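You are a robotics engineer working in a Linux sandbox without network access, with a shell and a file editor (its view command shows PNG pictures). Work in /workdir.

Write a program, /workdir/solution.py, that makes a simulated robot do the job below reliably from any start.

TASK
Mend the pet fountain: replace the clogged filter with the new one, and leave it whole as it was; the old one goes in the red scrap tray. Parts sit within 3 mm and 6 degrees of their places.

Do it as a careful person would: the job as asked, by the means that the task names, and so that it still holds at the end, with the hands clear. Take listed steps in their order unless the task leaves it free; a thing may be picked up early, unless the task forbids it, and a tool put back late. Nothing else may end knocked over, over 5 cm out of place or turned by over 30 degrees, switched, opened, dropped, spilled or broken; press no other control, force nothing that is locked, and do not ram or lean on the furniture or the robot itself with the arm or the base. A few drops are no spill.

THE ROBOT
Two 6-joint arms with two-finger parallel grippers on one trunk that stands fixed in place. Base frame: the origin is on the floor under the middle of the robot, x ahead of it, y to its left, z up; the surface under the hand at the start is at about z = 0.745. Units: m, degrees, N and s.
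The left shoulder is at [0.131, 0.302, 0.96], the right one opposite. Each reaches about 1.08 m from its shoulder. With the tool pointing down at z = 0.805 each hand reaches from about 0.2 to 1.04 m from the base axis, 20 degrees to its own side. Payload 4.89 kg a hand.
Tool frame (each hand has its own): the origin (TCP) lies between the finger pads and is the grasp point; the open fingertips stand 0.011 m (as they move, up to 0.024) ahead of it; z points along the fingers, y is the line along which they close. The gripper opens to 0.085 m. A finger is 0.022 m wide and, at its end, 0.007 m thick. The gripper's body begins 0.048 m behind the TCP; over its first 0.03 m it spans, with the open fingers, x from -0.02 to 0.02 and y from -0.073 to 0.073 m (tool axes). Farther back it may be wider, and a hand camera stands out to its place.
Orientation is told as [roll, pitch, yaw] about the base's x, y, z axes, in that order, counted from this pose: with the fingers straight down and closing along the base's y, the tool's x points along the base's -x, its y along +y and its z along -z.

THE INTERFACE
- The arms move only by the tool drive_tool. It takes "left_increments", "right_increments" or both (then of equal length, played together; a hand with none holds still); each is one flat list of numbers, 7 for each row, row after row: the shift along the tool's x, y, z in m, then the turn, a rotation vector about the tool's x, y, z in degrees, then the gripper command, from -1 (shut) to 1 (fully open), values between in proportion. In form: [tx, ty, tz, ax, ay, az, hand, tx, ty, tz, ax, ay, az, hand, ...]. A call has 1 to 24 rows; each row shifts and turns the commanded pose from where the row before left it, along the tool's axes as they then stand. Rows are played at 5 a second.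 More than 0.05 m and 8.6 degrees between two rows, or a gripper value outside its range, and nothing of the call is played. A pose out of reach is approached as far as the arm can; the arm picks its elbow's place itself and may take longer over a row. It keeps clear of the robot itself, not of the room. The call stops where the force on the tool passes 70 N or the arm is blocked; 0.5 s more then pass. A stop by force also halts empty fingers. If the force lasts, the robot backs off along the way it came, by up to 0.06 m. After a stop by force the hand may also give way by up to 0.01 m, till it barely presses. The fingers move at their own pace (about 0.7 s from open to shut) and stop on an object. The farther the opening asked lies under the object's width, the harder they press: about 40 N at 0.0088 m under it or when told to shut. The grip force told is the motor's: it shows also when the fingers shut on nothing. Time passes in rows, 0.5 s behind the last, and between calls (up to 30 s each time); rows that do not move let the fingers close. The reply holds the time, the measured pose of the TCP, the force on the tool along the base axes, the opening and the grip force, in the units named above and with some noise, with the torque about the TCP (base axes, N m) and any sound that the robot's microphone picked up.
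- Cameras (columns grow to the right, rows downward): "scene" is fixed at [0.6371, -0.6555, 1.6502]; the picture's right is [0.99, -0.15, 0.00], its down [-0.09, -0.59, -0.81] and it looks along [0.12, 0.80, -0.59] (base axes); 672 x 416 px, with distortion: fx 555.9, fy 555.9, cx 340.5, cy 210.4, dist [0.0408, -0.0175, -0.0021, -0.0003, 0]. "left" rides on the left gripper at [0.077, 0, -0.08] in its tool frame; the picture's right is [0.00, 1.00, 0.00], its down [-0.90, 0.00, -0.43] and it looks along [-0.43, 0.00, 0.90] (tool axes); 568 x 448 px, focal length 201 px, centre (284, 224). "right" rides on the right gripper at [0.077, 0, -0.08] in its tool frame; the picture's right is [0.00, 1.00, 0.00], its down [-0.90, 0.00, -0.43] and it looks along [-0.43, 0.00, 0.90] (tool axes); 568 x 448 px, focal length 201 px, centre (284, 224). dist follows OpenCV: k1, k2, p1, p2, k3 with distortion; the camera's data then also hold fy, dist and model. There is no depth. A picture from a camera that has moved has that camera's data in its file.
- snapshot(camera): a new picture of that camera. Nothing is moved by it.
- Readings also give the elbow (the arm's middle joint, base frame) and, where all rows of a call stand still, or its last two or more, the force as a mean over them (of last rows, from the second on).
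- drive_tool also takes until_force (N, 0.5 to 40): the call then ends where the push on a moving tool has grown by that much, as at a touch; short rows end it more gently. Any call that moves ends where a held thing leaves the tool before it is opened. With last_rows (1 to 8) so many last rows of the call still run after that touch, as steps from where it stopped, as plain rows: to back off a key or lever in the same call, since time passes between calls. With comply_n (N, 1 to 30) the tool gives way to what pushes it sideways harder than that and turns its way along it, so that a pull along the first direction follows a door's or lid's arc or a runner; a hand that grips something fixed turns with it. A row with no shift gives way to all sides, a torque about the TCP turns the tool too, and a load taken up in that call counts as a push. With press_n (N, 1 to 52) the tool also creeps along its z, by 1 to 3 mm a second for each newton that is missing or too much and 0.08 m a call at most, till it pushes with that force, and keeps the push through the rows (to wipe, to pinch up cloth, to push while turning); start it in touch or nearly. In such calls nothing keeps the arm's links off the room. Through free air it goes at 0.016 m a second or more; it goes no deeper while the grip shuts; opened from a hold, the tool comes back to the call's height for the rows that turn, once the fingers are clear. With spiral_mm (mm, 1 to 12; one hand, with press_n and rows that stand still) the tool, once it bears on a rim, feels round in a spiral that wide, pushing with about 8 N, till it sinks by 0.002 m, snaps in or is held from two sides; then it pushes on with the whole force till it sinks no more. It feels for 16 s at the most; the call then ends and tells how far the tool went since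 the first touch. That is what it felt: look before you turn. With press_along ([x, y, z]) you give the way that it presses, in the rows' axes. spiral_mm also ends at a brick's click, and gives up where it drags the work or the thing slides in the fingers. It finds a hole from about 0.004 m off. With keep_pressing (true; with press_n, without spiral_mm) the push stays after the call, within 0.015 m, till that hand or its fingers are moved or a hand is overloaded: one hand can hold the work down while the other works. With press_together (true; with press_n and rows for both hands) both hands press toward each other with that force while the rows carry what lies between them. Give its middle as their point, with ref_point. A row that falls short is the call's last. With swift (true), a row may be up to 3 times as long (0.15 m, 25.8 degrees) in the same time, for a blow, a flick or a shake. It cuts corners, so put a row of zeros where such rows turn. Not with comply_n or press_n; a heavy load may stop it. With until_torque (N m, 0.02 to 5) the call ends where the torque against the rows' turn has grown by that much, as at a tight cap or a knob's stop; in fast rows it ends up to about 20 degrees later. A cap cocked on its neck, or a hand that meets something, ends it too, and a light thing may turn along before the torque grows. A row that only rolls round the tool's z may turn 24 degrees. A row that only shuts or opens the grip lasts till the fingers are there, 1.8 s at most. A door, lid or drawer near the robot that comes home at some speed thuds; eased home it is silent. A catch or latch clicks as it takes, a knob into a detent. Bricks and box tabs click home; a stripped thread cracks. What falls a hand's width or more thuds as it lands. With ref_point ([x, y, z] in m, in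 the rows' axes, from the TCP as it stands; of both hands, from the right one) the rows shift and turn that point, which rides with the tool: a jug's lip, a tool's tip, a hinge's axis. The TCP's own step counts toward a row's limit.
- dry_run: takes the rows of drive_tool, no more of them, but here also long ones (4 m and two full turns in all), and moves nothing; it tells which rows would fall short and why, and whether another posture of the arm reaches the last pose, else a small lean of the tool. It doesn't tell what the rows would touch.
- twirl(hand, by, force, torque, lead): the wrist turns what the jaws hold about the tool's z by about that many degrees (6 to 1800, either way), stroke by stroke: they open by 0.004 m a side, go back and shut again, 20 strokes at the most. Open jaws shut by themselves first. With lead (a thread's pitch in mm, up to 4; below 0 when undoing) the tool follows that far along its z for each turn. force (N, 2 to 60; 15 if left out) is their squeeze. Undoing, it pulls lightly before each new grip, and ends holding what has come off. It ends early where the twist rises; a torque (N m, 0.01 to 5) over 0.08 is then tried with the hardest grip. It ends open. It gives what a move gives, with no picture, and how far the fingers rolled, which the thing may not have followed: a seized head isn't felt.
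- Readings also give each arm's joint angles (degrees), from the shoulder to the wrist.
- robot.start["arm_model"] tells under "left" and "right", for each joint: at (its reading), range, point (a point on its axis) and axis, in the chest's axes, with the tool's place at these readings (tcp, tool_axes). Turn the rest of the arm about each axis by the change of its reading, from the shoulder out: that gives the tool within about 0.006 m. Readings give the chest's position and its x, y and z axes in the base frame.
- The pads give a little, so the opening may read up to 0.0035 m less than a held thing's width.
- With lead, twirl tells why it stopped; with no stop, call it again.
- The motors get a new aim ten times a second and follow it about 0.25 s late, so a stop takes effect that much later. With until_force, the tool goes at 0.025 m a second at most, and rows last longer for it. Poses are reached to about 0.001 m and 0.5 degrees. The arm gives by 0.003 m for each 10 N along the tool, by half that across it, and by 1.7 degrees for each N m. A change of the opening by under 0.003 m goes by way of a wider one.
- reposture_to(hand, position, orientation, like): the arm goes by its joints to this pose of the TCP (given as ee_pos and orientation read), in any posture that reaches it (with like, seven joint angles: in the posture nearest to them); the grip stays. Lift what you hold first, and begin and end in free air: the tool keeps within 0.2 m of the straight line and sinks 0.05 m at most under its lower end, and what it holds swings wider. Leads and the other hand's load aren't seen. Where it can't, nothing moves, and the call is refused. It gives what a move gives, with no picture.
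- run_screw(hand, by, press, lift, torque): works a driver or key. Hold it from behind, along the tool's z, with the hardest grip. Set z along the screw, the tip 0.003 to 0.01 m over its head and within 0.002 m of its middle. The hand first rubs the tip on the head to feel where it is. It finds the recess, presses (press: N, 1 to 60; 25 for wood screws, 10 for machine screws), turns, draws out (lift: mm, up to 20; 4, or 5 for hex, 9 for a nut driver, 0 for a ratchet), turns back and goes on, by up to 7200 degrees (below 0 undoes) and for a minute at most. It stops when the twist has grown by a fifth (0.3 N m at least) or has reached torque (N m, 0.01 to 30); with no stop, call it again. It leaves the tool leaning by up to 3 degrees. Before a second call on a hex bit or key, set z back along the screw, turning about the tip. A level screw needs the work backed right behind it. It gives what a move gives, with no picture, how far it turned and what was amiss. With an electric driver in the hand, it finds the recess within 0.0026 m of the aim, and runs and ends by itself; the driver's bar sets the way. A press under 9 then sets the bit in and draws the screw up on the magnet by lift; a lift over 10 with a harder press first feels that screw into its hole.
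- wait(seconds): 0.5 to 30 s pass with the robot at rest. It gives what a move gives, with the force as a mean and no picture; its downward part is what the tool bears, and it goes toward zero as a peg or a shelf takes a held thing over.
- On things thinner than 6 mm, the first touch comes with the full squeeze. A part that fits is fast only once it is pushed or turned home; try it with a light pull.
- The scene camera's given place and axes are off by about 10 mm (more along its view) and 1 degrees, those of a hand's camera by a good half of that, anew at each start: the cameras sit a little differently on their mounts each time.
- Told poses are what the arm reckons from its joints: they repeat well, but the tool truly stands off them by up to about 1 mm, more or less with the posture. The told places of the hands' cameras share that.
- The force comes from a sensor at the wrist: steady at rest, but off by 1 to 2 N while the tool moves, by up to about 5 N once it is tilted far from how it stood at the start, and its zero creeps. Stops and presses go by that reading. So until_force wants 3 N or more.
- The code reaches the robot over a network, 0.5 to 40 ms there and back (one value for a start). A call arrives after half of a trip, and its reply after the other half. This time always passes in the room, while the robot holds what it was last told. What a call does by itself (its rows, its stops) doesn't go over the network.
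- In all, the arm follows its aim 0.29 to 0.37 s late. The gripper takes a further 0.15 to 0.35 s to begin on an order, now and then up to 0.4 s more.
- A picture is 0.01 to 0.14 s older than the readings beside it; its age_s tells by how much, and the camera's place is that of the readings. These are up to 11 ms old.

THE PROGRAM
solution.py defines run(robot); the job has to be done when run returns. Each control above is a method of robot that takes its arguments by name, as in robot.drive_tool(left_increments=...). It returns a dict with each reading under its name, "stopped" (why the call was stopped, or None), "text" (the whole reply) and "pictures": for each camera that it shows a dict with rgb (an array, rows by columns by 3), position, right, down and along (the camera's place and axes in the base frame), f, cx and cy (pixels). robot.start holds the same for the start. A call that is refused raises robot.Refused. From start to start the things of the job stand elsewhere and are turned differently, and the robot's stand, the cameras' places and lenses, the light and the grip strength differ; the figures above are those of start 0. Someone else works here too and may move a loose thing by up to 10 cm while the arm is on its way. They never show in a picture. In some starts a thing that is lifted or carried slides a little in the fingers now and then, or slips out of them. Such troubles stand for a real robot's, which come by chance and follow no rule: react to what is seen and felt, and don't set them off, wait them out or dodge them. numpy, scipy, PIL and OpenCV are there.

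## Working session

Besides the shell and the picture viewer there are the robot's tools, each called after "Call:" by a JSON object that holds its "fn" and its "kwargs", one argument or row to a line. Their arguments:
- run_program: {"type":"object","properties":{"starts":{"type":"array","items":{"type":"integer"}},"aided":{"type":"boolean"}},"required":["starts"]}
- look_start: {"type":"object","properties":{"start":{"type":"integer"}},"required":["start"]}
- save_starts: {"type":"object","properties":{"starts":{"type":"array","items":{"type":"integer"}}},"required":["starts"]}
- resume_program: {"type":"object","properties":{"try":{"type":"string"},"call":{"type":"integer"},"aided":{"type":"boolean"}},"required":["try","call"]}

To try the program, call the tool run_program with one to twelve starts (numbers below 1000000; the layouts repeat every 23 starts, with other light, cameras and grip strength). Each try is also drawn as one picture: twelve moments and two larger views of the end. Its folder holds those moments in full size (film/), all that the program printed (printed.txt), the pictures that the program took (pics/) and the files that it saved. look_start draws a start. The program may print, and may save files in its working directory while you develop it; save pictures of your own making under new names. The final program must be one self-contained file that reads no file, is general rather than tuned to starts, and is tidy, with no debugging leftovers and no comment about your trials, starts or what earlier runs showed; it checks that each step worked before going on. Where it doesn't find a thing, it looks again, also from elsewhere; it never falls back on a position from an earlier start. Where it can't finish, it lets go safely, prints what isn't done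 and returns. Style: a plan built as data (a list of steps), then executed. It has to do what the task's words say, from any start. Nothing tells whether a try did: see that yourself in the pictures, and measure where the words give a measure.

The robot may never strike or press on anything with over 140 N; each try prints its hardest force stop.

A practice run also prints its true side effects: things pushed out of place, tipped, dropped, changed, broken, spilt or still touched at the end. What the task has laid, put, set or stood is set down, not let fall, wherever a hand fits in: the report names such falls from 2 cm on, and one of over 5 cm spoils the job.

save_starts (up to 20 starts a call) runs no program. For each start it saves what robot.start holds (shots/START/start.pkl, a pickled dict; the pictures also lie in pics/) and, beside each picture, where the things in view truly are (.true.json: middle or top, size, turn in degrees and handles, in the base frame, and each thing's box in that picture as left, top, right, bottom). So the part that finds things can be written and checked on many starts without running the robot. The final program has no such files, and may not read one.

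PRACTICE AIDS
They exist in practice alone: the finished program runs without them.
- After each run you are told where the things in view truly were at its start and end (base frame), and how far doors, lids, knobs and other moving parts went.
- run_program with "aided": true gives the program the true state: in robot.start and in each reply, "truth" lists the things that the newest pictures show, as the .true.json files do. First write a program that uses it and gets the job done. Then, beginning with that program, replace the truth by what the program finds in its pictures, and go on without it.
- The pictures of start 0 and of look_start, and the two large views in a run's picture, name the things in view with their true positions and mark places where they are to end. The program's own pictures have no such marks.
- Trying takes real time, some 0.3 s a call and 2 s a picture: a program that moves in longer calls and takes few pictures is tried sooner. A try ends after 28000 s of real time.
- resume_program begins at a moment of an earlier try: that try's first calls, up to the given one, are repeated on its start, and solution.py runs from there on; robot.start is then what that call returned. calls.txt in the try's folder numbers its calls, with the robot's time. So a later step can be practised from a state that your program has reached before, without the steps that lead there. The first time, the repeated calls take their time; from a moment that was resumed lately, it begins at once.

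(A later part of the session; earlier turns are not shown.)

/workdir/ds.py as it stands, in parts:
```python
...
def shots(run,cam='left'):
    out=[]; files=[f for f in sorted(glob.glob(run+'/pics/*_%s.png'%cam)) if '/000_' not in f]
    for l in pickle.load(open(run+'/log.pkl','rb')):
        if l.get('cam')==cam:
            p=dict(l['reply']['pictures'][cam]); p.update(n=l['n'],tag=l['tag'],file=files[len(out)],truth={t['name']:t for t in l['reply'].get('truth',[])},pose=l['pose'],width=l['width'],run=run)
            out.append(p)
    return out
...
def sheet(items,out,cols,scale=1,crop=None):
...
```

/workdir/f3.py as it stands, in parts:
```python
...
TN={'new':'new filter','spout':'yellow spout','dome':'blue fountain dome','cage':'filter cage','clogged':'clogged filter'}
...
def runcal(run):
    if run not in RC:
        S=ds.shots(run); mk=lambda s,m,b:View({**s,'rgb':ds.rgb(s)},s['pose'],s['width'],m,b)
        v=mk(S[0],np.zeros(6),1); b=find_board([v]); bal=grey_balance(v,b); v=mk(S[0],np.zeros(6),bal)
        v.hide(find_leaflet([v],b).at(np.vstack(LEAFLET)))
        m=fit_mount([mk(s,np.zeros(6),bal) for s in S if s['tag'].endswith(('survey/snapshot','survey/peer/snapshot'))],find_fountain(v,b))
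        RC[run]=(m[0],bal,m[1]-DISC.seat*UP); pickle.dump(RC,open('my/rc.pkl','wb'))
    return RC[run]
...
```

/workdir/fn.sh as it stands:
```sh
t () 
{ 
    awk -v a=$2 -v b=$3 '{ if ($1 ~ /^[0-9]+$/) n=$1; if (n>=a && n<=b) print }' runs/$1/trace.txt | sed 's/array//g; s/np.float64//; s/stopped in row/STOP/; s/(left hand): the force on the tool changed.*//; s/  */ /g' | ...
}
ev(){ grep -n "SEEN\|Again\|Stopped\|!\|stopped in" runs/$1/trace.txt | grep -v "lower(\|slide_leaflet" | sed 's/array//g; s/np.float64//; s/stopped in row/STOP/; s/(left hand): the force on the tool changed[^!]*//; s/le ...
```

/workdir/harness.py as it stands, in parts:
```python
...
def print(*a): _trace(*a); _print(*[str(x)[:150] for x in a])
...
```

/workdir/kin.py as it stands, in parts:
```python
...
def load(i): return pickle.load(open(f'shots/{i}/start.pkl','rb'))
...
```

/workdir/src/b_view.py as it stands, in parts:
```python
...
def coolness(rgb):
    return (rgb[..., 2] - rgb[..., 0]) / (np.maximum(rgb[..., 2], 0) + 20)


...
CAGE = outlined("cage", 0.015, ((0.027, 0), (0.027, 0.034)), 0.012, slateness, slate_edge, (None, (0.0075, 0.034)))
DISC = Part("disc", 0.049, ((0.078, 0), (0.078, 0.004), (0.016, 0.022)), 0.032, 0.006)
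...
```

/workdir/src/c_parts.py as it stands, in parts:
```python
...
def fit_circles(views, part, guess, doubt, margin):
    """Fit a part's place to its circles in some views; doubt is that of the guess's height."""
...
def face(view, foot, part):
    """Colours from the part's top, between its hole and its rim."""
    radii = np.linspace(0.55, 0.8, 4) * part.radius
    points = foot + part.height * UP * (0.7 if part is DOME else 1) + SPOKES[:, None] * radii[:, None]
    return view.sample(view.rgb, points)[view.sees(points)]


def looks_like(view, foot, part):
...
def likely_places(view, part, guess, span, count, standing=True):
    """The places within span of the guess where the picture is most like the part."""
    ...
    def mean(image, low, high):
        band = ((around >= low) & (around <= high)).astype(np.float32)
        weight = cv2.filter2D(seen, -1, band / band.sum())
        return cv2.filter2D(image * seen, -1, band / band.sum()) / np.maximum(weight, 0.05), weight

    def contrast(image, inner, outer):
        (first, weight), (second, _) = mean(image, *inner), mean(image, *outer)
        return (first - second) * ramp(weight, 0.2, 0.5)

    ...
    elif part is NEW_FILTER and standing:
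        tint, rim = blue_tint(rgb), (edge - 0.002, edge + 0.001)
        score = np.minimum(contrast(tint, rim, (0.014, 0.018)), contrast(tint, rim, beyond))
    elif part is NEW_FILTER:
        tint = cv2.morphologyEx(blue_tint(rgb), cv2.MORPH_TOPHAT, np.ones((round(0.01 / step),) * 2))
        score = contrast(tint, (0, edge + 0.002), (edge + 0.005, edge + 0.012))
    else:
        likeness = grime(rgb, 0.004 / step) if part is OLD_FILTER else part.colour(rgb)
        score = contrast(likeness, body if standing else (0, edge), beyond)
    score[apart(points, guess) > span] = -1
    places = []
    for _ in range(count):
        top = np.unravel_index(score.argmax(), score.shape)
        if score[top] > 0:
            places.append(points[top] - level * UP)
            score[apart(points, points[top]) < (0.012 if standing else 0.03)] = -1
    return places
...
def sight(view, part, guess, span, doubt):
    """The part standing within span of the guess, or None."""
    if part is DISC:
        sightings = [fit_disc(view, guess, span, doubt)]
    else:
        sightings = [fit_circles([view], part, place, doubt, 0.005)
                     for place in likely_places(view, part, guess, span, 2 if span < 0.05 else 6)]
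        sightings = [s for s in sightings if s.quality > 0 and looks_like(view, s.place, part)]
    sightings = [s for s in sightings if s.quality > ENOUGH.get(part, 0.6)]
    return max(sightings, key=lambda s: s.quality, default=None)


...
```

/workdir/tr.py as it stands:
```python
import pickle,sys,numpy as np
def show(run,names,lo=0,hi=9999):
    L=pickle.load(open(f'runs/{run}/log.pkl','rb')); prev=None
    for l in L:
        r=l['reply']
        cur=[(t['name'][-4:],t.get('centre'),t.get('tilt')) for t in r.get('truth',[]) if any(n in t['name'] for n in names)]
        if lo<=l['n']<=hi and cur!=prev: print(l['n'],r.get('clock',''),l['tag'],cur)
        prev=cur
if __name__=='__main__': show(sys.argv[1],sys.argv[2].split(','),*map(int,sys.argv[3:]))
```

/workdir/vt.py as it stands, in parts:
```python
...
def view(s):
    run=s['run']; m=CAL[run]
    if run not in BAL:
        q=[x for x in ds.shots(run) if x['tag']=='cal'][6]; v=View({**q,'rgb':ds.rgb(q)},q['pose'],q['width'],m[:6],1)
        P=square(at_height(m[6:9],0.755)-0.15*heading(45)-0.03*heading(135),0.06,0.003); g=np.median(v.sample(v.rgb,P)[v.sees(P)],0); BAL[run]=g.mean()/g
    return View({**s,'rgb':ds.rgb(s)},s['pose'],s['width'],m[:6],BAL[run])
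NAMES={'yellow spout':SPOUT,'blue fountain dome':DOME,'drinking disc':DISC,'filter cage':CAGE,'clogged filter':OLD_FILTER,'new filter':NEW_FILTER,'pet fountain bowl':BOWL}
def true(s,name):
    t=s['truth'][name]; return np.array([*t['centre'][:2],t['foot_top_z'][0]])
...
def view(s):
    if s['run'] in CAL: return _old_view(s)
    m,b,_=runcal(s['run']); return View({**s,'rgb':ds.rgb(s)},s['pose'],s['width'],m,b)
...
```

```bash
cd /workdir; . ./fn.sh; t 026_start36 139 200 150; python tr.py 026_start36 "filter cage,drinking disc,new filter" 139 200 | cut -c1-200
```

```text
139 200.6 l fit(new)/slide_on(new)/let_go(new)/open_to [0.882, 0.2319, 0.8111] F [-1.0, 0.1, 1.0] w 0.0664 0.0 
140 202.1 l fit(new)/slide_on(new)/let_go(new) [0.8814, 0.232, 0.8916] F [-0.8, 0.1, 0.3] w 0.0664 0.1 
 sight new filter [0.883 0.232 0.784] 0.02 -> (([0.8833, 0.2325, 0.7838]), 1.0, 0.0)
142 203.6 l fit_cage/fit(cage)/pick(cage)/locate(cage)/travel [0.8814, 0.232, 0.9152] F [-1.0, 0.8, 0.8] w 0.0763 0.1 
143 205.4 l fit_cage/fit(cage)/pick(cage)/locate(cage)/travel [0.9088, 0.0719, 0.915] F [-0.9, 0.5, 0.1] w 0.0763 0.0 
144 206.2 l fit_cage/fit(cage)/pick(cage)/locate(cage)/travel [0.9097, 0.0722, 0.9008] F [-0.6, 0.9, 0.9] w 0.0763 0.0 
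 sight cage [0.912 0.073 0.755] 0.02 -> (([0.9116, 0.0732, 0.7535]), 0.97, 0.0)
146 207.3 l fit_cage/fit(cage)/pick(cage) [0.9088, 0.0723, 0.8353] F [-0.7, 0.7, 0.9] w 0.0763 0.1 
 sight cage [0.912 0.073 0.755] 0.015 -> (([0.9143, 0.0736, 0.7552]), 0.86, 0.0)
148 209.8 l fit_cage/fit(cage)/pick(cage)/descend(cage) [0.9119, 0.0722, 0.791] F [-1.1, 0.6, 0.5] w 0.0763 0.0 {'until_force': 6} 
 sight cage [0.914 0.074 0.755] 0.015 -> None
Again: fit the cage, as the cage has moved.
150 211.1 l fit_cage/fit(cage)/pick(cage)/locate(cage)/travel [0.9116, 0.0733, 0.9006] F [-0.5, 0.6, -0.1] w 0.0763 0.0 
 sight cage [0.914 0.074 0.755] 0.02 -> None
 sight cage [0.914 0.074 0.755] 0.13 -> (([0.9651, 0.0899, 0.7563]), 0.93, 0.0)
152 212.2 l fit_cage/fit(cage)/pick(cage)/locate(cage)/travel [0.9118, 0.0734, 0.9149] F [-0.9, 0.4, 0.6] w 0.0763 0.0 
153 213.2 l fit_cage/fit(cage)/pick(cage)/locate(cage)/travel [0.9619, 0.0881, 0.9156] F [-0.9, 0.4, 0.8] w 0.0763 0.1 
154 214.0 l fit_cage/fit(cage)/pick(cage)/locate(cage)/travel [0.9627, 0.0886, 0.9008] F [-0.5, 0.8, 0.6] w 0.0763 0.0 
 sight cage [0.965 0.09 0.755] 0.02 -> (([0.9646, 0.089 , 0.7535]), 0.97, 0.0)
156 215.1 l fit_cage/fit(cage)/pick(cage) [0.9625, 0.0876, 0.835] F [-0.8, 0.6, 1.1] w 0.0763 0.1 
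 sight cage [0.965 0.089 0.755] 0.015 -> (([0.9651, 0.0896, 0.7552]), 0.93, 0.0)
158 217.6 l fit_cage/fit(cage)/pick(cage)/descend(cage) [0.9623, 0.0878, 0.791] F [-0.8, 0.1, 0.5] w 0.0763 0.1 {'until_force': 6} 
 sight cage [0.965 0.09 0.755] 0.015 -> (([0.9659, 0.0895, 0.7555]), 0.94, 0.0)
160 219.5 l fit_cage/fit(cage)/pick(cage)/grasp(cage)/open_to [0.9636, 0.0874, 0.7911] F [-0.8, 0.2, 1.0] w 0.0536 31.2 
161 221.9 l fit_cage/fit(cage)/pick(cage)/lift/carry [0.9627, 0.0878, 0.9118] F [-0.8, 0.4, 0.1] w 0.0536 31.4 
162 224.1 l fit_cage/fit(cage)/slide_on(cage)/carry [0.8083, 0.2018, 0.9109] F [-0.8, 0.1, 0.3] w 0.0536 30.8 
 sight cage [0.812 0.203 0.875] 0.015 -> (([0.8118, 0.2029, 0.8751]), 0.94, 0.0)
 sight bowl [0.883 0.232 0.757] 0.01 -> (([0.8838, 0.2323, 0.7569]), 0.99, 0.0)
164 225.4 l fit_cage/fit(cage)/slide_on(cage)/carry [0.8808, 0.2313, 0.9115] F [-1.3, 0.4, 0.6] w 0.0536 31.2 
 sight cage [0.884 0.232 0.876] 0.015 -> (([0.8842, 0.2324, 0.8754]), 0.96, 0.0)
 sight bowl [0.884 0.232 0.757] 0.01 -> (([0.8835, 0.2328, 0.757 ]), 0.82, 0.0)
166 226.3 l fit_cage/fit(cage)/slide_on(cage) [0.8796, 0.2308, 0.9113] F [-1.0, 0.4, 0.3] w 0.0536 31.4 
167 231.7 l fit_cage/fit(cage)/slide_on(cage) [0.8805, 0.2315, 0.806] F [-0.4, 0.1, 1.3] w 0.0536 31.5 {'until_force': 8} STOP 23 
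168 232.9 l fit_cage/fit(cage)/slide_on(cage)/let_go(cage)/open_to [0.8805, 0.2315, 0.806] F [-0.5, 0.7, 0.5] w 0.0749 0.1 
169 234.4 l fit_cage/fit(cage)/slide_on(cage)/let_go(cage) [0.88, 0.2316, 0.8862] F [-0.6, 0.6, 0.3] w 0.0749 0.0 
 sight cage [0.884 0.233 0.772] 0.02 -> (([0.8838, 0.2326, 0.77 ]), 0.9, 0.0)
171 235.9 l fit(disc)/pick(disc)/locate(disc)/travel [0.8807, 0.2307, 0.9146] F [-0.6, 0.7, 0.6] w 0.0536 0.0 
172 238.1 l fit(disc)/pick(disc)/locate(disc)/travel [0.7794, -0.0133, 0.9141] F [-0.7, 0.9, 0.3] w 0.0536 0.1 
173 238.9 l fit(disc)/pick(disc)/locate(disc)/travel [0.7805, -0.0122, 0.8969] F [-0.9, 0.7, 0.2] w 0.0536 0.1 
 sight disc [ 0.785 -0.012 0.755] 0.02 -> (([ 0.7857, -0.0128, 0.7564]), (1.0), 0.2)
175 240.0 l fit(disc)/pick(disc) [0.7799, -0.013, 0.8323] F [-0.8, 0.5, 0.5] w 0.0536 0.0 
 sight disc [ 0.786 -0.013 0.755] 0.015 -> (([ 0.7856, -0.0126, 0.7569]), (1.0), 0.2)
177 242.5 l fit(disc)/pick(disc)/descend(disc) [0.7803, -0.0132, 0.7874] F [-1.4, 0.7, 0.1] w 0.0536 0.1 {'until_force': 6} 
 sight disc [ 0.786 -0.013 0.755] 0.015 -> (([ 0.7856, -0.0129, 0.7567]), (1.0), 0.2)
179 244.6 l fit(disc)/pick(disc)/grasp(disc)/open_to [0.7803, -0.0131, 0.7874] F [-0.7, 1.0, 0.2] w 0.0311 31.2 
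180 247.4 l fit(disc)/pick(disc)/lift/carry [0.7805, -0.0129, 0.9413] F [-0.9, 0.9, -1.5] w 0.0311 31.7 
181 249.4 l fit(disc)/slide_on(disc)/carry [0.7659, 0.1703, 0.9411] F [-0.5, 0.3, -0.3] w 0.0311 31.6 
 sight disc [0.771 0.173 0.909] 0.015 -> (([0.7711, 0.1726, 0.9102]), (1.0), 0.1)
 sight bowl [0.884 0.233 0.757] 0.01 -> (([0.8829, 0.2334, 0.7566]), 0.93, 0.0)
183 251.2 l fit(disc)/slide_on(disc)/carry [0.8776, 0.231, 0.9394] F [-0.9, 0.0, -0.2] w 0.0311 31.1 
 sight disc [0.883 0.233 0.909] 0.015 -> (([0.8828, 0.2332, 0.9086]), (1.0), 0.1)
185 252.1 l fit(disc)/slide_on(disc) [0.8777, 0.231, 0.9389] F [-0.5, 0.4, -0.7] w 0.0311 31.1 
186 257.2 l fit(disc)/slide_on(disc) [0.8787, 0.2307, 0.8414] F [-0.5, 0.0, 1.6] w 0.0308 31.3 {'until_force': 8} STOP 23 
187 263.2 l fit(disc)/slide_on(disc) [0.8793, 0.2306, 0.8412] F [-1.2, 0.3, 1.6] w 0.0308 30.9 {'press_n': 8, 'spiral_mm': 4, 'press_along': [-0.50151
188 264.3 l fit(disc)/slide_on(disc) [0.8793, 0.2305, 0.8412] F [-1.1, -0.2, 1.7] w 0.0308 30.9 {'until_force': 8} STOP 3 
189 269.1 l fit(disc)/slide_on(disc) [0.8775, 0.2299, 0.841] F [-0.4, 0.0, 0.4] w 0.0308 31.2 {'press_n': 8, 'spiral_mm': 4, 'press_along': [-0.499999
190 270.3 l fit(disc)/slide_on(disc) [0.8776, 0.2301, 0.841] F [-0.9, 0.3, 1.2] w 0.0308 31.2 {'until_force': 8} STOP 3 
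191 271.9 l fit(disc)/slide_on(disc)/carry [0.8778, 0.2305, 0.9612] F [-0.5, 0.0, -0.8] w 0.0308 31.0 
192 274.2 l fit(disc)/slide_on(disc)/lower(disc)/carry [0.7516, 0.0578, 0.9402] F [-1.2, 0.7, -0.6] w 0.0308 31.3 
 sight disc [0.757 0.058 0.909] 0.015 -> (([0.7561, 0.0579, 0.9048]), (1.0), 1.2)
194 275.7 l fit(disc)/slide_on(disc)/lower(disc)/carry [0.7521, 0.058, 0.875] F [-1.2, 0.6, -0.9] w 0.0308 30.8 
195 280.1 l fit(disc)/slide_on(disc)/lower(disc)/carry [0.7528, 0.0579, 0.7927] F [-1.1, 0.6, -0.6] w 0.0308 30.9 {'until_force': 3} STOP 19 
196 281.3 l fit(disc)/slide_on(disc)/open_to [0.7528, 0.0579, 0.7928] F [-1.2, 0.7, 0.5] w 0.0524 0.1 
Again: fit the disc, as the disc didn't slide down the post.
197 282.8 l recover(disc)/stand_up(disc)/search(disc)/peer/travel [0.7515, 0.0581, 0.915] F [-0.6, 0.3, 0.0] w 0.0524 0.0 
198 284.0 l recover(disc)/stand_up(disc)/search(disc)/peer/travel [0.702, 0.0514, 1.005] F [-0.4, 0.2, -0.1] w 0.0524 0.1 
 sight bowl [0.883 0.233 0.757] 0.01 -> (([0.8812, 0.2324, 0.7563]), 0.91, 0.0)
 sight disc [0.757 0.058 0.755] 0.25 -> (([0.7569, 0.0588, 0.756 ]), (1.0), 0.9)
 sight disc [0.757 0.058 0.789] 0.25 -> (([0.7569, 0.0588, 0.756 ]), (1.0), 0.9)
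 sight disc [0.881 0.232 0.806] 0.09 -> None
 sight disc [0.881 0.232 0.806] 0.02 -> None
200 286.8 l recover(disc)/stand_up(disc)/search(disc)/inspect(disc)/peer/travel [0.7222, 0.0546, 0.9152] F [-0.9, 0.3, 0.0] w 0.0524 0.2 
139 200.6 fit(new)/slide_on(new)/let_go(new)/open_to [('cage', [0.913, 0.074, 0.772], 0), ('lter', [0.884, 0.233, 0.791], 0), ('disc', [0.786, -0.012, 0.766], 0)]
146 207.3 fit_cage/fit(cage)/pick(cage) [('cage', [0.951, 0.086, 0.772], 0), ('lter', [0.884, 0.233, 0.791], 0), ('disc', [0.786, -0.012, 0.766], 0)]
147  fit_cage/fit(cage)/pick(cage)/snapshot [('cage', [0.955, 0.087, 0.772], 0), ('lter', [0.884, 0.233, 0.791], 0), ('disc', [0.786, -0.012, 0.766], 0)]
148 209.8 fit_cage/fit(cage)/pick(cage)/descend(cage) [('cage', [0.966, 0.09, 0.772], 0), ('lter', [0.884, 0.233, 0.791], 0), ('disc', [0.786, -0.012, 0.766], 0)]
160 219.5 fit_cage/fit(cage)/pick(cage)/grasp(cage)/open_to [('cage', [0.967, 0.09, 0.772], 0), ('lter', [0.884, 0.233, 0.791], 0), ('disc', [0.786, -0.012, 0.766], 0)]
161 221.9 fit_cage/fit(cage)/pick(cage)/lift/carry [('cage', [0.967, 0.09, 0.892], 0), ('lter', [0.884, 0.233, 0.791], 0), ('disc', [0.786, -0.012, 0.766], 0)]
162 224.1 fit_cage/fit(cage)/slide_on(cage)/carry [('cage', [0.812, 0.204, 0.892], 0), ('lter', [0.884, 0.233, 0.791], 0), ('disc', [0.786, -0.012, 0.766], 0)]
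164 225.4 fit_cage/fit(cage)/slide_on(cage)/carry [('cage', [0.885, 0.233, 0.893], 0), ('lter', [0.884, 0.233, 0.791], 0), ('disc', [0.786, -0.012, 0.766], 0)]
165  fit_cage/fit(cage)/slide_on(cage)/snapshot [('cage', [0.885, 0.233, 0.892], 0), ('lter', [0.884, 0.233, 0.791], 0), ('disc', [0.786, -0.012, 0.766], 0)]
166 226.3 fit_cage/fit(cage)/slide_on(cage) [('cage', [0.884, 0.233, 0.892], 0), ('lter', [0.884, 0.233, 0.791], 0), ('disc', [0.786, -0.012, 0.766], 0)]
167 231.7 fit_cage/fit(cage)/slide_on(cage) [('cage', [0.884, 0.234, 0.787], 0), ('lter', [0.884, 0.233, 0.791], 0), ('disc', [0.786, -0.012, 0.766], 0)]
178  fit(disc)/pick(disc)/snapshot [('lter', [0.884, 0.233, 0.791], 0), ('disc', [0.786, -0.012, 0.766], 0)]
180 247.4 fit(disc)/pick(disc)/lift/carry [('lter', [0.884, 0.233, 0.791], 0), ('disc', [0.787, -0.012, 0.92], 0)]
181 249.4 fit(disc)/slide_on(disc)/carry [('lter', [0.884, 0.233, 0.791], 0), ('disc', [0.771, 0.173, 0.92], 0)]
182  fit(disc)/slide_on(disc)/snapshot [('cage', [0.884, 0.234, 0.787], 0), ('lter', [0.884, 0.233, 0.791], 0), ('disc', [0.771, 0.174, 0.92], 0)]
183 251.2 fit(disc)/slide_on(disc)/carry [('cage', [0.884, 0.234, 0.787], 0), ('lter', [0.884, 0.233, 0.791], 0), ('disc', [0.883, 0.234, 0.918], 0)]
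185 252.1 fit(disc)/slide_on(disc) [('cage', [0.884, 0.234, 0.787], 0), ('lter', [0.884, 0.233, 0.791], 0), ('disc', [0.883, 0.234, 0.917], 0)]
186 257.2 fit(disc)/slide_on(disc) [('cage', [0.884, 0.234, 0.787], 0), ('lter', [0.884, 0.233, 0.791], 0), ('disc', [0.883, 0.234, 0.815], 0)]
187 263.2 fit(disc)/slide_on(disc) [('cage', [0.884, 0.233, 0.787], 0), ('lter', [0.884, 0.233, 0.791], 0), ('disc', [0.884, 0.234, 0.815], 0)]
189 269.1 fit(disc)/slide_on(disc) [('cage', [0.883, 0.233, 0.787], 0), ('lter', [0.883, 0.233, 0.791], 0), ('disc', [0.882, 0.233, 0.815], 0)]
191 271.9 fit(disc)/slide_on(disc)/carry [('cage', [0.883, 0.233, 0.787], 0), ('lter', [0.883, 0.233, 0.791], 0), ('disc', [0.883, 0.234, 0.935], 0)]
192 274.2 fit(disc)/slide_on(disc)/lower(disc)/carry [('cage', [0.883, 0.233, 0.787], 0), ('lter', [0.883, 0.233, 0.791], 0), ('disc', [0.757, 0.059, 0.914], 1)]
194 275.7 fit(disc)/slide_on(disc)/lower(disc)/carry [('cage', [0.883, 0.233, 0.787], 0), ('lter', [0.883, 0.233, 0.791], 0), ('disc', [0.757, 0.059, 0.849], 1)]
195 280.1 fit(disc)/slide_on(disc)/lower(disc)/carry [('cage', [0.883, 0.233, 0.787], 0), ('lter', [0.883, 0.233, 0.791], 0), ('disc', [0.758, 0.059, 0.767], 0)]
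196 281.3 fit(disc)/slide_on(disc)/open_to [('cage', [0.883, 0.233, 0.787], 0), ('lter', [0.883, 0.233, 0.791], 0), ('disc', [0.758, 0.059, 0.766], 0)]
```

```bash
cd /workdir; cat > g1.py <<'E'
from f3 import *
run='runs/026_start39'; runcal(run); S={s['n']:s for s in ds.shots(run)}
items=[]
for n in (162,164,166,168):
    s=S[n]; v=view(s); g=np.array([0.789,0.03,0.755]); im=ds.rgb(s)
    for pl in likely_places(v,CAGE,g,0.02,2):
        r=fit_circles([v],CAGE,pl,0.004,0.005); c=face(v,r.place,CAGE); light=c.mean(1)
        print(n,pl,r.place.round(4),round(r.quality,2),looks_like(v,r.place,CAGE),len(c),np.median(np.abs(np.diff(light)))/(light.mean()+10),np.median(coolness(c)),c.mean(0))
    items.append((im,str(n)))
ds.sheet(items,'my/a.png',2)
E
python g1.py; . ./fn.sh; t 026_start36 200 365 150 | grep -v "travel\|bowl" | head -80; python tr.py 026_start36 "filter cage" 200 365 | grep -v travel | cut -c1-150
```

```text
162 [0.805 0.038 0.755] [0.8067 0.037  0.7546] 0.43 False 288 0.04888999 0.02673545 [84.02897  86.394325 90.35641 ]
162 [0.773 0.033 0.755] [0.7744 0.0313 0.7544] 0.27 True 288 0.059362233 0.08869423 [83.33636 86.45505 91.35337]
164 [0.774 0.038 0.755] [0.7718 0.0386 0.7515] 0.2 True 288 0.074193835 0.04673308 [85.46549  87.627655 92.14488 ]
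164 [0.804 0.038 0.755] [0.805  0.0396 0.7551] 0.16 False 288 0.045982193 0.023340095 [87.673935 90.1649   94.006996]
166 [0.805 0.037 0.755] [0.8067 0.0383 0.7556] 0.37 False 288 0.048696652 0.027733263 [90.92706 93.60106 97.63835]
166 [0.77  0.032 0.755] [0.7687 0.0317 0.7547] 0.19 True 288 0.058191586 0.044104584 [92.736534 95.30501  99.57462 ]
168 [0.776 0.043 0.755] [0.7757 0.0435 0.7543] 0.17 True 288 0.073738106 0.04452239 [79.857735 81.81098  85.853455]
168 [0.804 0.037 0.755] [0.8058 0.0405 0.7555] 0.24 False 288 0.042050138 0.023264166 [83.802605 86.12779  89.84154 ]
 sight cage [0.881 0.232 0.755] 0.25 -> (([0.8827, 0.2325, 0.764 ]), 1.0, 0.0)
 sight cage [0.881 0.232 0.755] 0.25 -> (([0.8827, 0.2325, 0.764 ]), 1.0, 0.0)
 sight cage [0.881 0.232 0.806] 0.09 -> None
 sight cage [0.881 0.232 0.772] 0.02 -> (([0.8824, 0.2324, 0.7688]), 1.0, 0.0)
224 321.6 l recover(cage)/stand_up(cage)/move_out(cage)/descend(cage) [0.8853, 0.2362, 0.8011] F [-0.3, 0.1, -0.4] w 0.0704 0.0 {'until_force': 6} 
225 323.6 l recover(cage)/stand_up(cage)/move_out(cage)/grasp(cage)/open_to [0.8853, 0.2363, 0.8014] F [0.0, 0.0, -0.2] w 0.0536 31.9 
229 332.3 l recover(cage)/stand_up(cage)/move_out(cage) [0.6127, 0.0743, 0.7875] F [-0.4, -0.7, 2.6] w 0.0536 31.1 {'until_force': 3} STOP 9 
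230 333.5 l recover(cage)/stand_up(cage)/move_out(cage)/open_to [0.6127, 0.0743, 0.7875] F [-0.2, -0.8, 1.8] w 0.0796 0.1 
231 335.0 l recover(cage)/stand_up(cage)/move_out(cage) [0.6123, 0.0755, 0.8676] F [-0.2, -0.7, 0.7] w 0.0796 0.0 
 sight cage [0.618 0.103 0.755] 0.25 -> None
 sight cage [0.618 0.103 0.755] 0.25 -> None
 sight cage [0.881 0.233 0.806] 0.09 -> None
 sight cage [0.881 0.233 0.772] 0.02 -> None
271 390.6 l recover(cage)/stand_up(cage)/move_out(cage)/descend(cage) [0.6182, 0.0859, 0.7976] F [-0.3, -0.2, 0.5] w 0.0704 0.1 {'until_force': 6} 
272 392.6 l recover(cage)/stand_up(cage)/move_out(cage)/grasp(cage)/open_to [0.6182, 0.086, 0.7975] F [-0.2, -0.2, 0.7] w 0.0533 31.0 
276 400.7 l recover(cage)/stand_up(cage)/move_out(cage) [0.6162, 0.0737, 0.7864] F [0.0, -1.8, 2.1] w 0.0533 30.7 {'until_force': 3} STOP 9 
277 401.9 l recover(cage)/stand_up(cage)/move_out(cage)/open_to [0.6162, 0.0737, 0.7864] F [-0.3, -1.6, 1.1] w 0.0792 0.2 
278 403.3 l recover(cage)/stand_up(cage)/move_out(cage) [0.6158, 0.0738, 0.8662] F [-0.3, -1.6, 0.7] w 0.0792 0.0 
 sight cage [0.614 0.102 0.755] 0.25 -> (([0.6153, 0.0796, 0.7517]), 0.86, 0.0)
 sight cage [0.614 0.102 0.755] 0.25 -> (([0.6153, 0.0796, 0.7517]), 0.86, 0.0)
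 sight cage [0.881 0.232 0.806] 0.09 -> None
 sight cage [0.881 0.232 0.772] 0.02 -> None
300 436.9 l recover(cage)/stand_up(cage)/move_out(cage)/descend(cage) [0.6224, 0.0784, 0.7854] F [-0.1, -0.8, 0.5] w 0.07 0.2 {'until_force': 6} 
301 438.7 l recover(cage)/stand_up(cage)/move_out(cage)/grasp(cage)/open_to [0.6225, 0.0784, 0.7854] F [0.0, -0.7, 0.4] w 0.054 31.1 
305 447.5 l recover(cage)/stand_up(cage)/move_out(cage) [0.6056, 0.0801, 0.7898] F [-1.2, -0.3, 1.5] w 0.054 31.7 {'until_force': 3} STOP 9 
306 448.9 l recover(cage)/stand_up(cage)/move_out(cage)/open_to [0.6056, 0.0801, 0.7899] F [-1.2, 0.1, 0.8] w 0.0788 0.0 
307 450.4 l recover(cage)/stand_up(cage)/move_out(cage) [0.6055, 0.0799, 0.8699] F [-0.7, 0.0, 0.5] w 0.0788 0.1 
 sight cage [0.63 0.096 0.755] 0.25 -> None
 sight cage [0.63 0.096 0.755] 0.25 -> None
 sight cage [0.88 0.232 0.806] 0.09 -> None
 sight cage [0.88 0.232 0.772] 0.02 -> None
338 496.4 l recover(cage)/stand_up(cage)/move_out(cage)/descend(cage) [0.6251, 0.0939, 0.7888] F [0.4, -1.0, -1.1] w 0.07 0.0 {'until_force': 6} 
339 498.4 l recover(cage)/stand_up(cage)/move_out(cage)/grasp(cage)/open_to [0.6251, 0.0939, 0.7887] F [0.0, -0.8, -1.3] w 0.0536 31.4 
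346 515.1 l recover(cage)/stand_up(cage)/move_out(cage) [0.6224, 0.0866, 0.7859] F [0.5, -1.4, 0.3] w 0.0536 31.3 {'until_force': 3} STOP 9 
347 516.5 l recover(cage)/stand_up(cage)/move_out(cage)/open_to [0.6224, 0.0866, 0.7859] F [0.6, -1.3, 0.2] w 0.0796 0.1 
348 517.9 l recover(cage)/stand_up(cage)/move_out(cage) [0.6218, 0.0868, 0.8665] F [0.3, -1.2, -0.1] w 0.0796 0.0 
 sight cage [0.599 0.085 0.755] 0.25 -> (([0.616 , 0.0856, 0.7536]), 0.97, 0.0)
 sight cage [0.599 0.085 0.755] 0.25 -> (([0.616 , 0.0856, 0.7536]), 0.97, 0.0)
 sight cage [0.882 0.23 0.806] 0.09 -> None
 sight cage [0.882 0.23 0.772] 0.02 -> None
229 332.3 recover(cage)/stand_up(cage)/move_out(cage) [('cage', [0.615, 0.087, 0.782], 89)]
230 333.5 recover(cage)/stand_up(cage)/move_out(cage)/open_to [('cage', [0.618, 0.087, 0.782], 90)]
243  recover(cage)/stand_up(cage)/search(cage)/inspect(cage)/peer/snapshot []
255  recover(cage)/stand_up(cage)/search(cage)/inspect(cage)/peer/snapshot [('cage', [0.618, 0.087, 0.782], 90)]
272 392.6 recover(cage)/stand_up(cage)/move_out(cage)/grasp(cage)/open_to [('cage', [0.618, 0.086, 0.782], 90)]
276 400.7 recover(cage)/stand_up(cage)/move_out(cage) [('cage', [0.615, 0.088, 0.78], 160)]
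277 401.9 recover(cage)/stand_up(cage)/move_out(cage)/open_to [('cage', [0.616, 0.08, 0.772], 180)]
301 438.7 recover(cage)/stand_up(cage)/move_out(cage)/grasp(cage)/open_to [('cage', [0.615, 0.08, 0.772], 180)]
305 447.5 recover(cage)/stand_up(cage)/move_out(cage) [('cage', [0.616, 0.087, 0.782], 91)]
306 448.9 recover(cage)/stand_up(cage)/move_out(cage)/open_to [('cage', [0.615, 0.089, 0.782], 90)]
339 498.4 recover(cage)/stand_up(cage)/move_out(cage)/grasp(cage)/open_to [('cage', [0.615, 0.088, 0.782], 90)]
346 515.1 recover(cage)/stand_up(cage)/move_out(cage) [('cage', [0.617, 0.087, 0.772], 1)]
347 516.5 recover(cage)/stand_up(cage)/move_out(cage)/open_to [('cage', [0.617, 0.087, 0.772], 0)]
```

View /workdir/my/a.png

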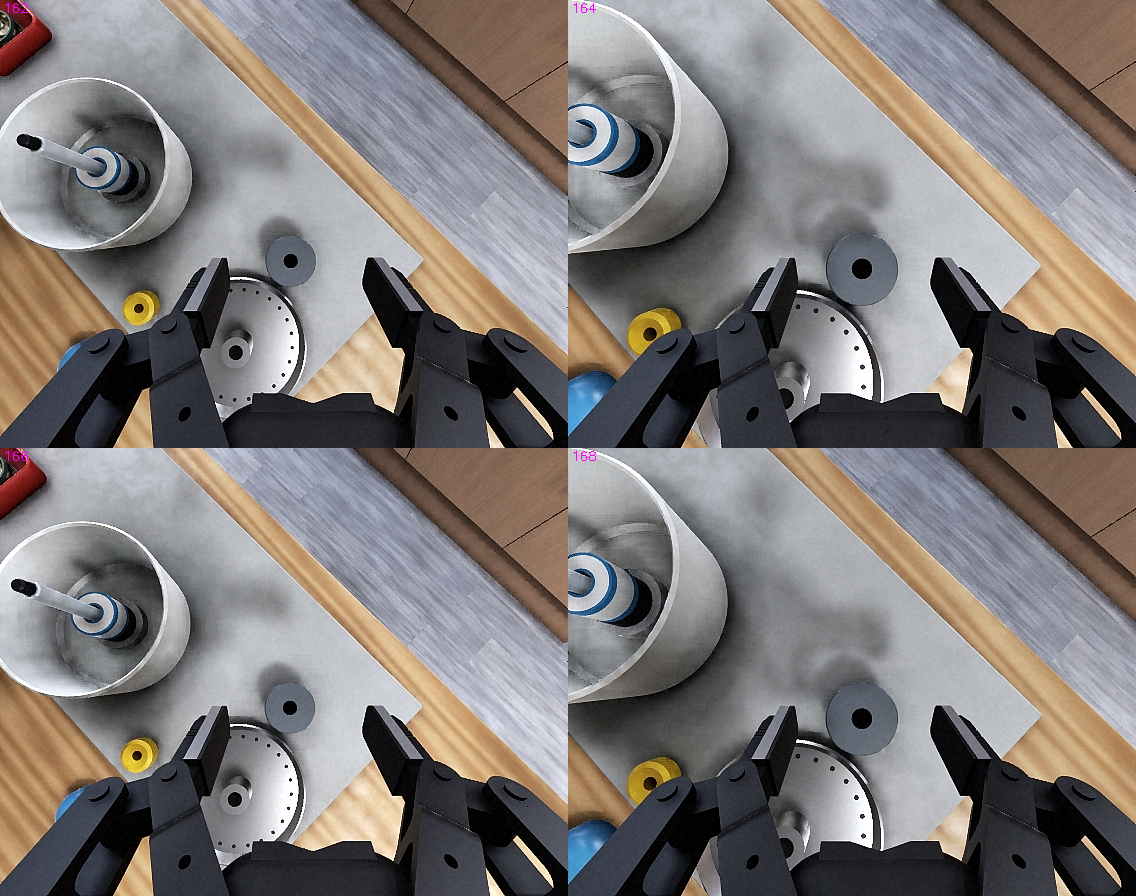

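```bash
cd /workdir; cat > sub.py <<'E'
def sub(f,a,b):
    s=open('src/'+f).read(); assert s.count(a)==1,(f,a,s.count(a)); open('src/'+f,'w').write(s.replace(a,b))
E
python - <<'E'
from sub import sub
sub('c_parts.py','''        score = contrast(likeness, body if standing else (0, edge), beyond)''','''        score = contrast(likeness, body if standing and part is not CAGE else (0, edge), beyond)''')
sub('c_parts.py','''        sightings = [fit_circles([view], part, place, doubt, 0.005)
                     for place in likely_places(view, part, guess, span, 2 if span < 0.05 else 6)]
''','''        places = [guess] + likely_places(view, part, guess, span, 2 if span < 0.05 else 6)
        sightings = [fit_circles([view], part, place, doubt, 0.005) for place in places]
''')
E
cat > g2.py <<'E'
from f3 import *
import glob,re,collections
from multiprocessing import Pool
TN['disc']='drinking disc'
def one(run):
    out=[]; rng=np.random.default_rng(1); m,b,bowl=runcal(run)
    for s in ds.shots(run):
        k=re.findall(r'\((\w+)\)',s['tag'])
        if not k or 'search' in s['tag'] or k[-1] not in TN or TN[k[-1]] not in s['truth']: continue
        key=k[-1]; t=s['truth'][TN[key]]; part=NAMES[TN[key]]
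        if t['tilt']>8: continue
        p=true(s,TN[key]); v=view(s); g=p+np.r_[rng.normal(0,0.004,2),rng.normal(0,0.001)]
        r=sight(v,part,g,0.02,0.004); f=fit_circles([v],part,p,0.004,0.003) if part is not DISC else r
        if part is DISC: ex=(0,0,0)
        else:
            c=face(v,f.place,part); l=c.mean(1) if len(c)>5 else np.ones(5)
            ex=(np.median(np.abs(np.diff(l)))/(l.mean()+10),np.median(coolness(c)) if len(c) else 0, part.colour(c).mean() if len(c) else 0)
        out.append((run[5:],s['n'],key,s['tag'],None if r is None else r.place-p,f.quality if f else 0,*ex))
    return out
if __name__=='__main__':
    runs=sorted(sum([glob.glob('runs/%s_*'%a) for a in sys.argv[1].split(',')],[]))
    for r in runs: runcal(r)
    R=sum(Pool(2).map(one,runs),[]); pickle.dump(R,open('my/g2.pkl','wb'))
    for key in TN:
        A=[r for r in R if r[2]==key]; E=np.array([r[4] for r in A if r[4] is not None])*1000; X=np.array([r[5:] for r in A],float)
        print(key,len(A),'missed',len(A)-len(E),'xy',np.percentile(np.hypot(E[:,0],E[:,1]),[50,95,100]).round(1),'z',np.percentile(E[:,2],[0,5,50,95,100]).round(1))
        for i,n in enumerate(('q','mottle','cool','colour')): print('    ',n,np.percentile(X[:,i],[0,2,10,50,90,98,100]).round(3))
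        for r in A:
            if r[4] is None or np.hypot(*r[4][:2])>0.003: print('      ',r[0],r[1],r[3][-45:],r[4],np.round(r[5:],2))
E
time python g2.py 024,026
```

```text
new 153 missed 1 xy [0.7 1.4 5.3] z [-2.6 -1.8 -0.4  1.3  2. ]
     q [0.625 0.782 1.    1.    1.    1.    1.   ]
     mottle [0.001 0.002 0.004 0.018 0.03  0.038 0.075]
     cool [-0.135 -0.085 -0.053 -0.019  0.03   0.07   0.099]
     colour [0.    0.    0.014 0.064 0.258 0.433 0.562]
       024_start28 115 fit(new)/pick(new)/snapshot [-0.00016169 -0.00530131  0.00016427] [1.   0.01 0.03 0.22]
       024_start28 130 withdraw/lower(new)/snapshot None [ 1.    0.06 -0.13  0.  ]
spout 230 missed 0 xy [0.7 1.6 2.3] z [-2.8 -0.8  0.7  2.4  4.3]
     q [0.553 0.723 0.81  0.903 0.971 1.    1.   ]
     mottle [0.015 0.019 0.023 0.051 0.094 0.113 0.131]
     cool [-3.209 -3.101 -2.982 -2.313 -1.778 -1.607 -1.504]
     colour [0.789 0.803 0.854 0.918 0.976 0.989 1.   ]
dome 230 missed 0 xy [0.7 1.5 2.1] z [-3.  -1.7  0.5  3.   4.7]
     q [0.708 0.833 0.903 0.981 1.    1.    1.   ]
     mottle [0.027 0.035 0.042 0.063 0.105 0.118 0.147]
     cool [0.508 0.526 0.553 0.583 0.602 0.608 0.614]
     colour [0.912 0.93  0.95  0.972 0.996 1.    1.   ]
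cage 93 missed 2 xy [0.8 1.7 1.8] z [-4.3 -3.  -1.3  0.6  1. ]
     q [0.05  0.789 0.83  0.918 0.972 1.    1.   ]
     mottle [0.007 0.007 0.011 0.031 0.044 0.055 0.064]
     cool [-0.013  0.04   0.062  0.112  0.133  0.16   0.173]
     colour [-4.622 -4.599 -4.535 -4.235 -3.82  -3.712 -3.682]
       026_start36 147 fit_cage/fit(cage)/pick(cage)/snapshot None [ 0.05  0.03 -0.01 -4.62]
       026_start41 153 fit_cage/fit(cage)/slide_on(cage)/snapshot None [ 0.93  0.03  0.04 -4.21]
clogged 142 missed 0 xy [0.6 1.4 1.9] z [-2.3 -1.4  0.1  2.6  4.6]
     q [0.48  0.62  0.778 0.955 1.    1.    1.   ]
     mottle [0.129 0.142 0.163 0.195 0.244 0.274 0.329]
     cool [-0.376 -0.367 -0.334 -0.243 -0.168 -0.133 -0.095]
     colour [0.    0.001 0.01  0.032 0.085 0.128 0.153]
disc 307 missed 0 xy [0.6 1.3 2. ] z [-2.7 -1.7  0.1  1.9  3.8]
     q [0.895 0.938 1.    1.    1.    1.    1.   ]
     mottle [0. 0. 0. 0. 0. 0. 0.]
     cool [0. 0. 0. 0. 0. 0. 0.]
     colour [0. 0. 0. 0. 0. 0. 0.]
real	0m51.540s
user	1m9.574s
sys	0m5.278s
```

```bash
cd /workdir; python - <<'E'
import pickle
L=pickle.load(open('runs/026_start36/log.pkl','rb'))
for n in (187,437): 
    r=L[n]['reply']; print([k for k in r]); print('\n'.join(l[:250] for l in r['text'].split('\n') if not l.startswith(('truth','right','chest')))); print()
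E
. ./fn.sh; for r in runs/026_*; do grep "slide_on(spout) " $r/trace.txt | tail -1 | cut -c1-170; done; python tr.py 026_start35 "new filter" 112 122
```

```text
['stopped', 'text', 'clock', 'left_ee_pos', 'left_orientation', 'left_force', 'left_mean force', 'left_wrist_torque', 'left_width', 'left_finger_force', 'left_joint angles', 'left_elbow', 'right_ee_pos', 'right_orientation', 'right_force', 'right_mean force', 'right_wrist_torque', 'right_width', 'right_finger_force', 'right_joint angles', 'right_elbow', "left joints allow a turn about the tool's z of", 'the left tool went since the first touch', 'chest position', 'chest axes', 'stopped in row 2 (left hand)', 'truth', 'pictures']
clock: 263.2
left_ee_pos: [0.8793, 0.2306, 0.8412]
left_orientation: [0.1, 29.9, -152.0]
left_force: [-1.2, 0.3, 1.6]
left_mean force: [0.57, -0.72, 7.19]
left_wrist_torque: [-0.02, 0.02, -0.07]
left_width: 0.0308
left_finger_force: 30.9
left_joint angles: [8.8, 50.4, 0.0, 74.0, 149.2, 107.2, -147.1]
left_elbow: [0.3831, 0.3628, 1.2313]
left joints allow a turn about the tool's z of: [20.0, -320.0]
the left tool went since the first touch: [0.0011, 0.0, 0.0]
stopped in row 2 (left hand): it sank and bears again, or is held from two sides; the commanded pose is now the measured one

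['stopped', 'text', 'clock', 'left_ee_pos', 'left_orientation', 'left_force', 'left_wrist_torque', 'left_width', 'left_finger_force', 'left_joint angles', 'left_elbow', 'right_ee_pos', 'right_orientation', 'right_force', 'right_wrist_torque', 'right_width', 'right_finger_force', 'right_joint angles', 'right_elbow', "left joints allow a turn about the tool's z of", 'chest position', 'chest axes', 'heard', 'truth', 'pictures']
clock: 631.8
left_ee_pos: [0.8773, 0.2292, 0.8802]
left_orientation: [0.3, 30.2, -145.9]
left_force: [-2.3, 1.1, 14.3]
left_wrist_torque: [0.09, 0.04, -0.12]
left_width: 0.0347
left_finger_force: 32.0
left_joint angles: [9.7, 48.1, 0.0, 71.4, 142.5, 110.2, -140.4]
left_elbow: [0.3708, 0.3598, 1.2441]
left joints allow a turn about the tool's z of: [30.0, -310.0]
heard: snap

193 269.6 l fit(spout)/slide_on(spout) [0.88, 0.2317, 0.8793] F [0.6, -1.2, 0.5] w 0.0348 16.9 {'until_force': 15} stopped in row 7 (left hand): the force on the tool cha
437 631.8 l fit(spout)/slide_on(spout) [0.8773, 0.2292, 0.8802] F [-2.3, 1.1, 14.3] w 0.0347 32.0 {'until_force': 15}  !heard: snap
191 282.2 l fit(spout)/slide_on(spout) [0.9156, 0.1978, 0.8798] F [-3.0, 1.8, 12.8] w 0.0359 25.8 {'until_force': 15}  !heard: snap
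213 296.6 l fit(spout)/slide_on(spout) [0.8792, 0.2316, 0.8794] F [-2.1, 1.7, 12.8] w 0.0347 20.4 {'until_force': 15}  !heard: snap
185 260.8 l fit(spout)/slide_on(spout) [0.8802, 0.2303, 0.8802] F [-3.7, 2.0, 14.0] w 0.0348 25.7 {'until_force': 15}  !heard: snap
211 293.9 l fit(spout)/slide_on(spout) [0.8796, 0.2302, 0.8796] F [1.6, 0.3, 2.4] w 0.0357 37.0 {'until_force': 15} stopped in row 7 (left hand): the force on the tool ch
210 293.0 l fit(spout)/slide_on(spout) [0.8443, 0.3368, 0.8797] F [-1.1, 2.5, 14.0] w 0.0348 31.5 {'until_force': 15}  !heard: snap
211 303.3 l fit(spout)/slide_on(spout) [0.8792, 0.2307, 0.8803] F [0.6, -0.6, 1.9] w 0.0347 34.5 {'until_force': 15} stopped in row 7 (left hand): the force on the tool c
215 328.3 l fit(spout)/slide_on(spout) [0.8803, 0.2326, 0.88] F [-2.2, -0.7, 1.6] w 0.0348 27.6 {'until_force': 15} stopped in row 7 (left hand): the force on the tool ch
196 276.2 l fit(spout)/slide_on(spout) [0.8801, 0.2318, 0.8794] F [1.0, -0.2, 2.2] w 0.0348 37.9 {'until_force': 15} stopped in row 7 (left hand): the force on the tool c
212 280.6 l fit(spout)/slide_on(spout) [0.738, 0.4431, 0.8798] F [1.6, 0.2, -0.3] w 0.0356 37.7 {'until_force': 15} stopped in row 7 (left hand): the force on the tool ch
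116 170.0 fit(new)/pick(new)/lift/carry [('lter', [0.729, -0.066, 0.764], 0)]
```

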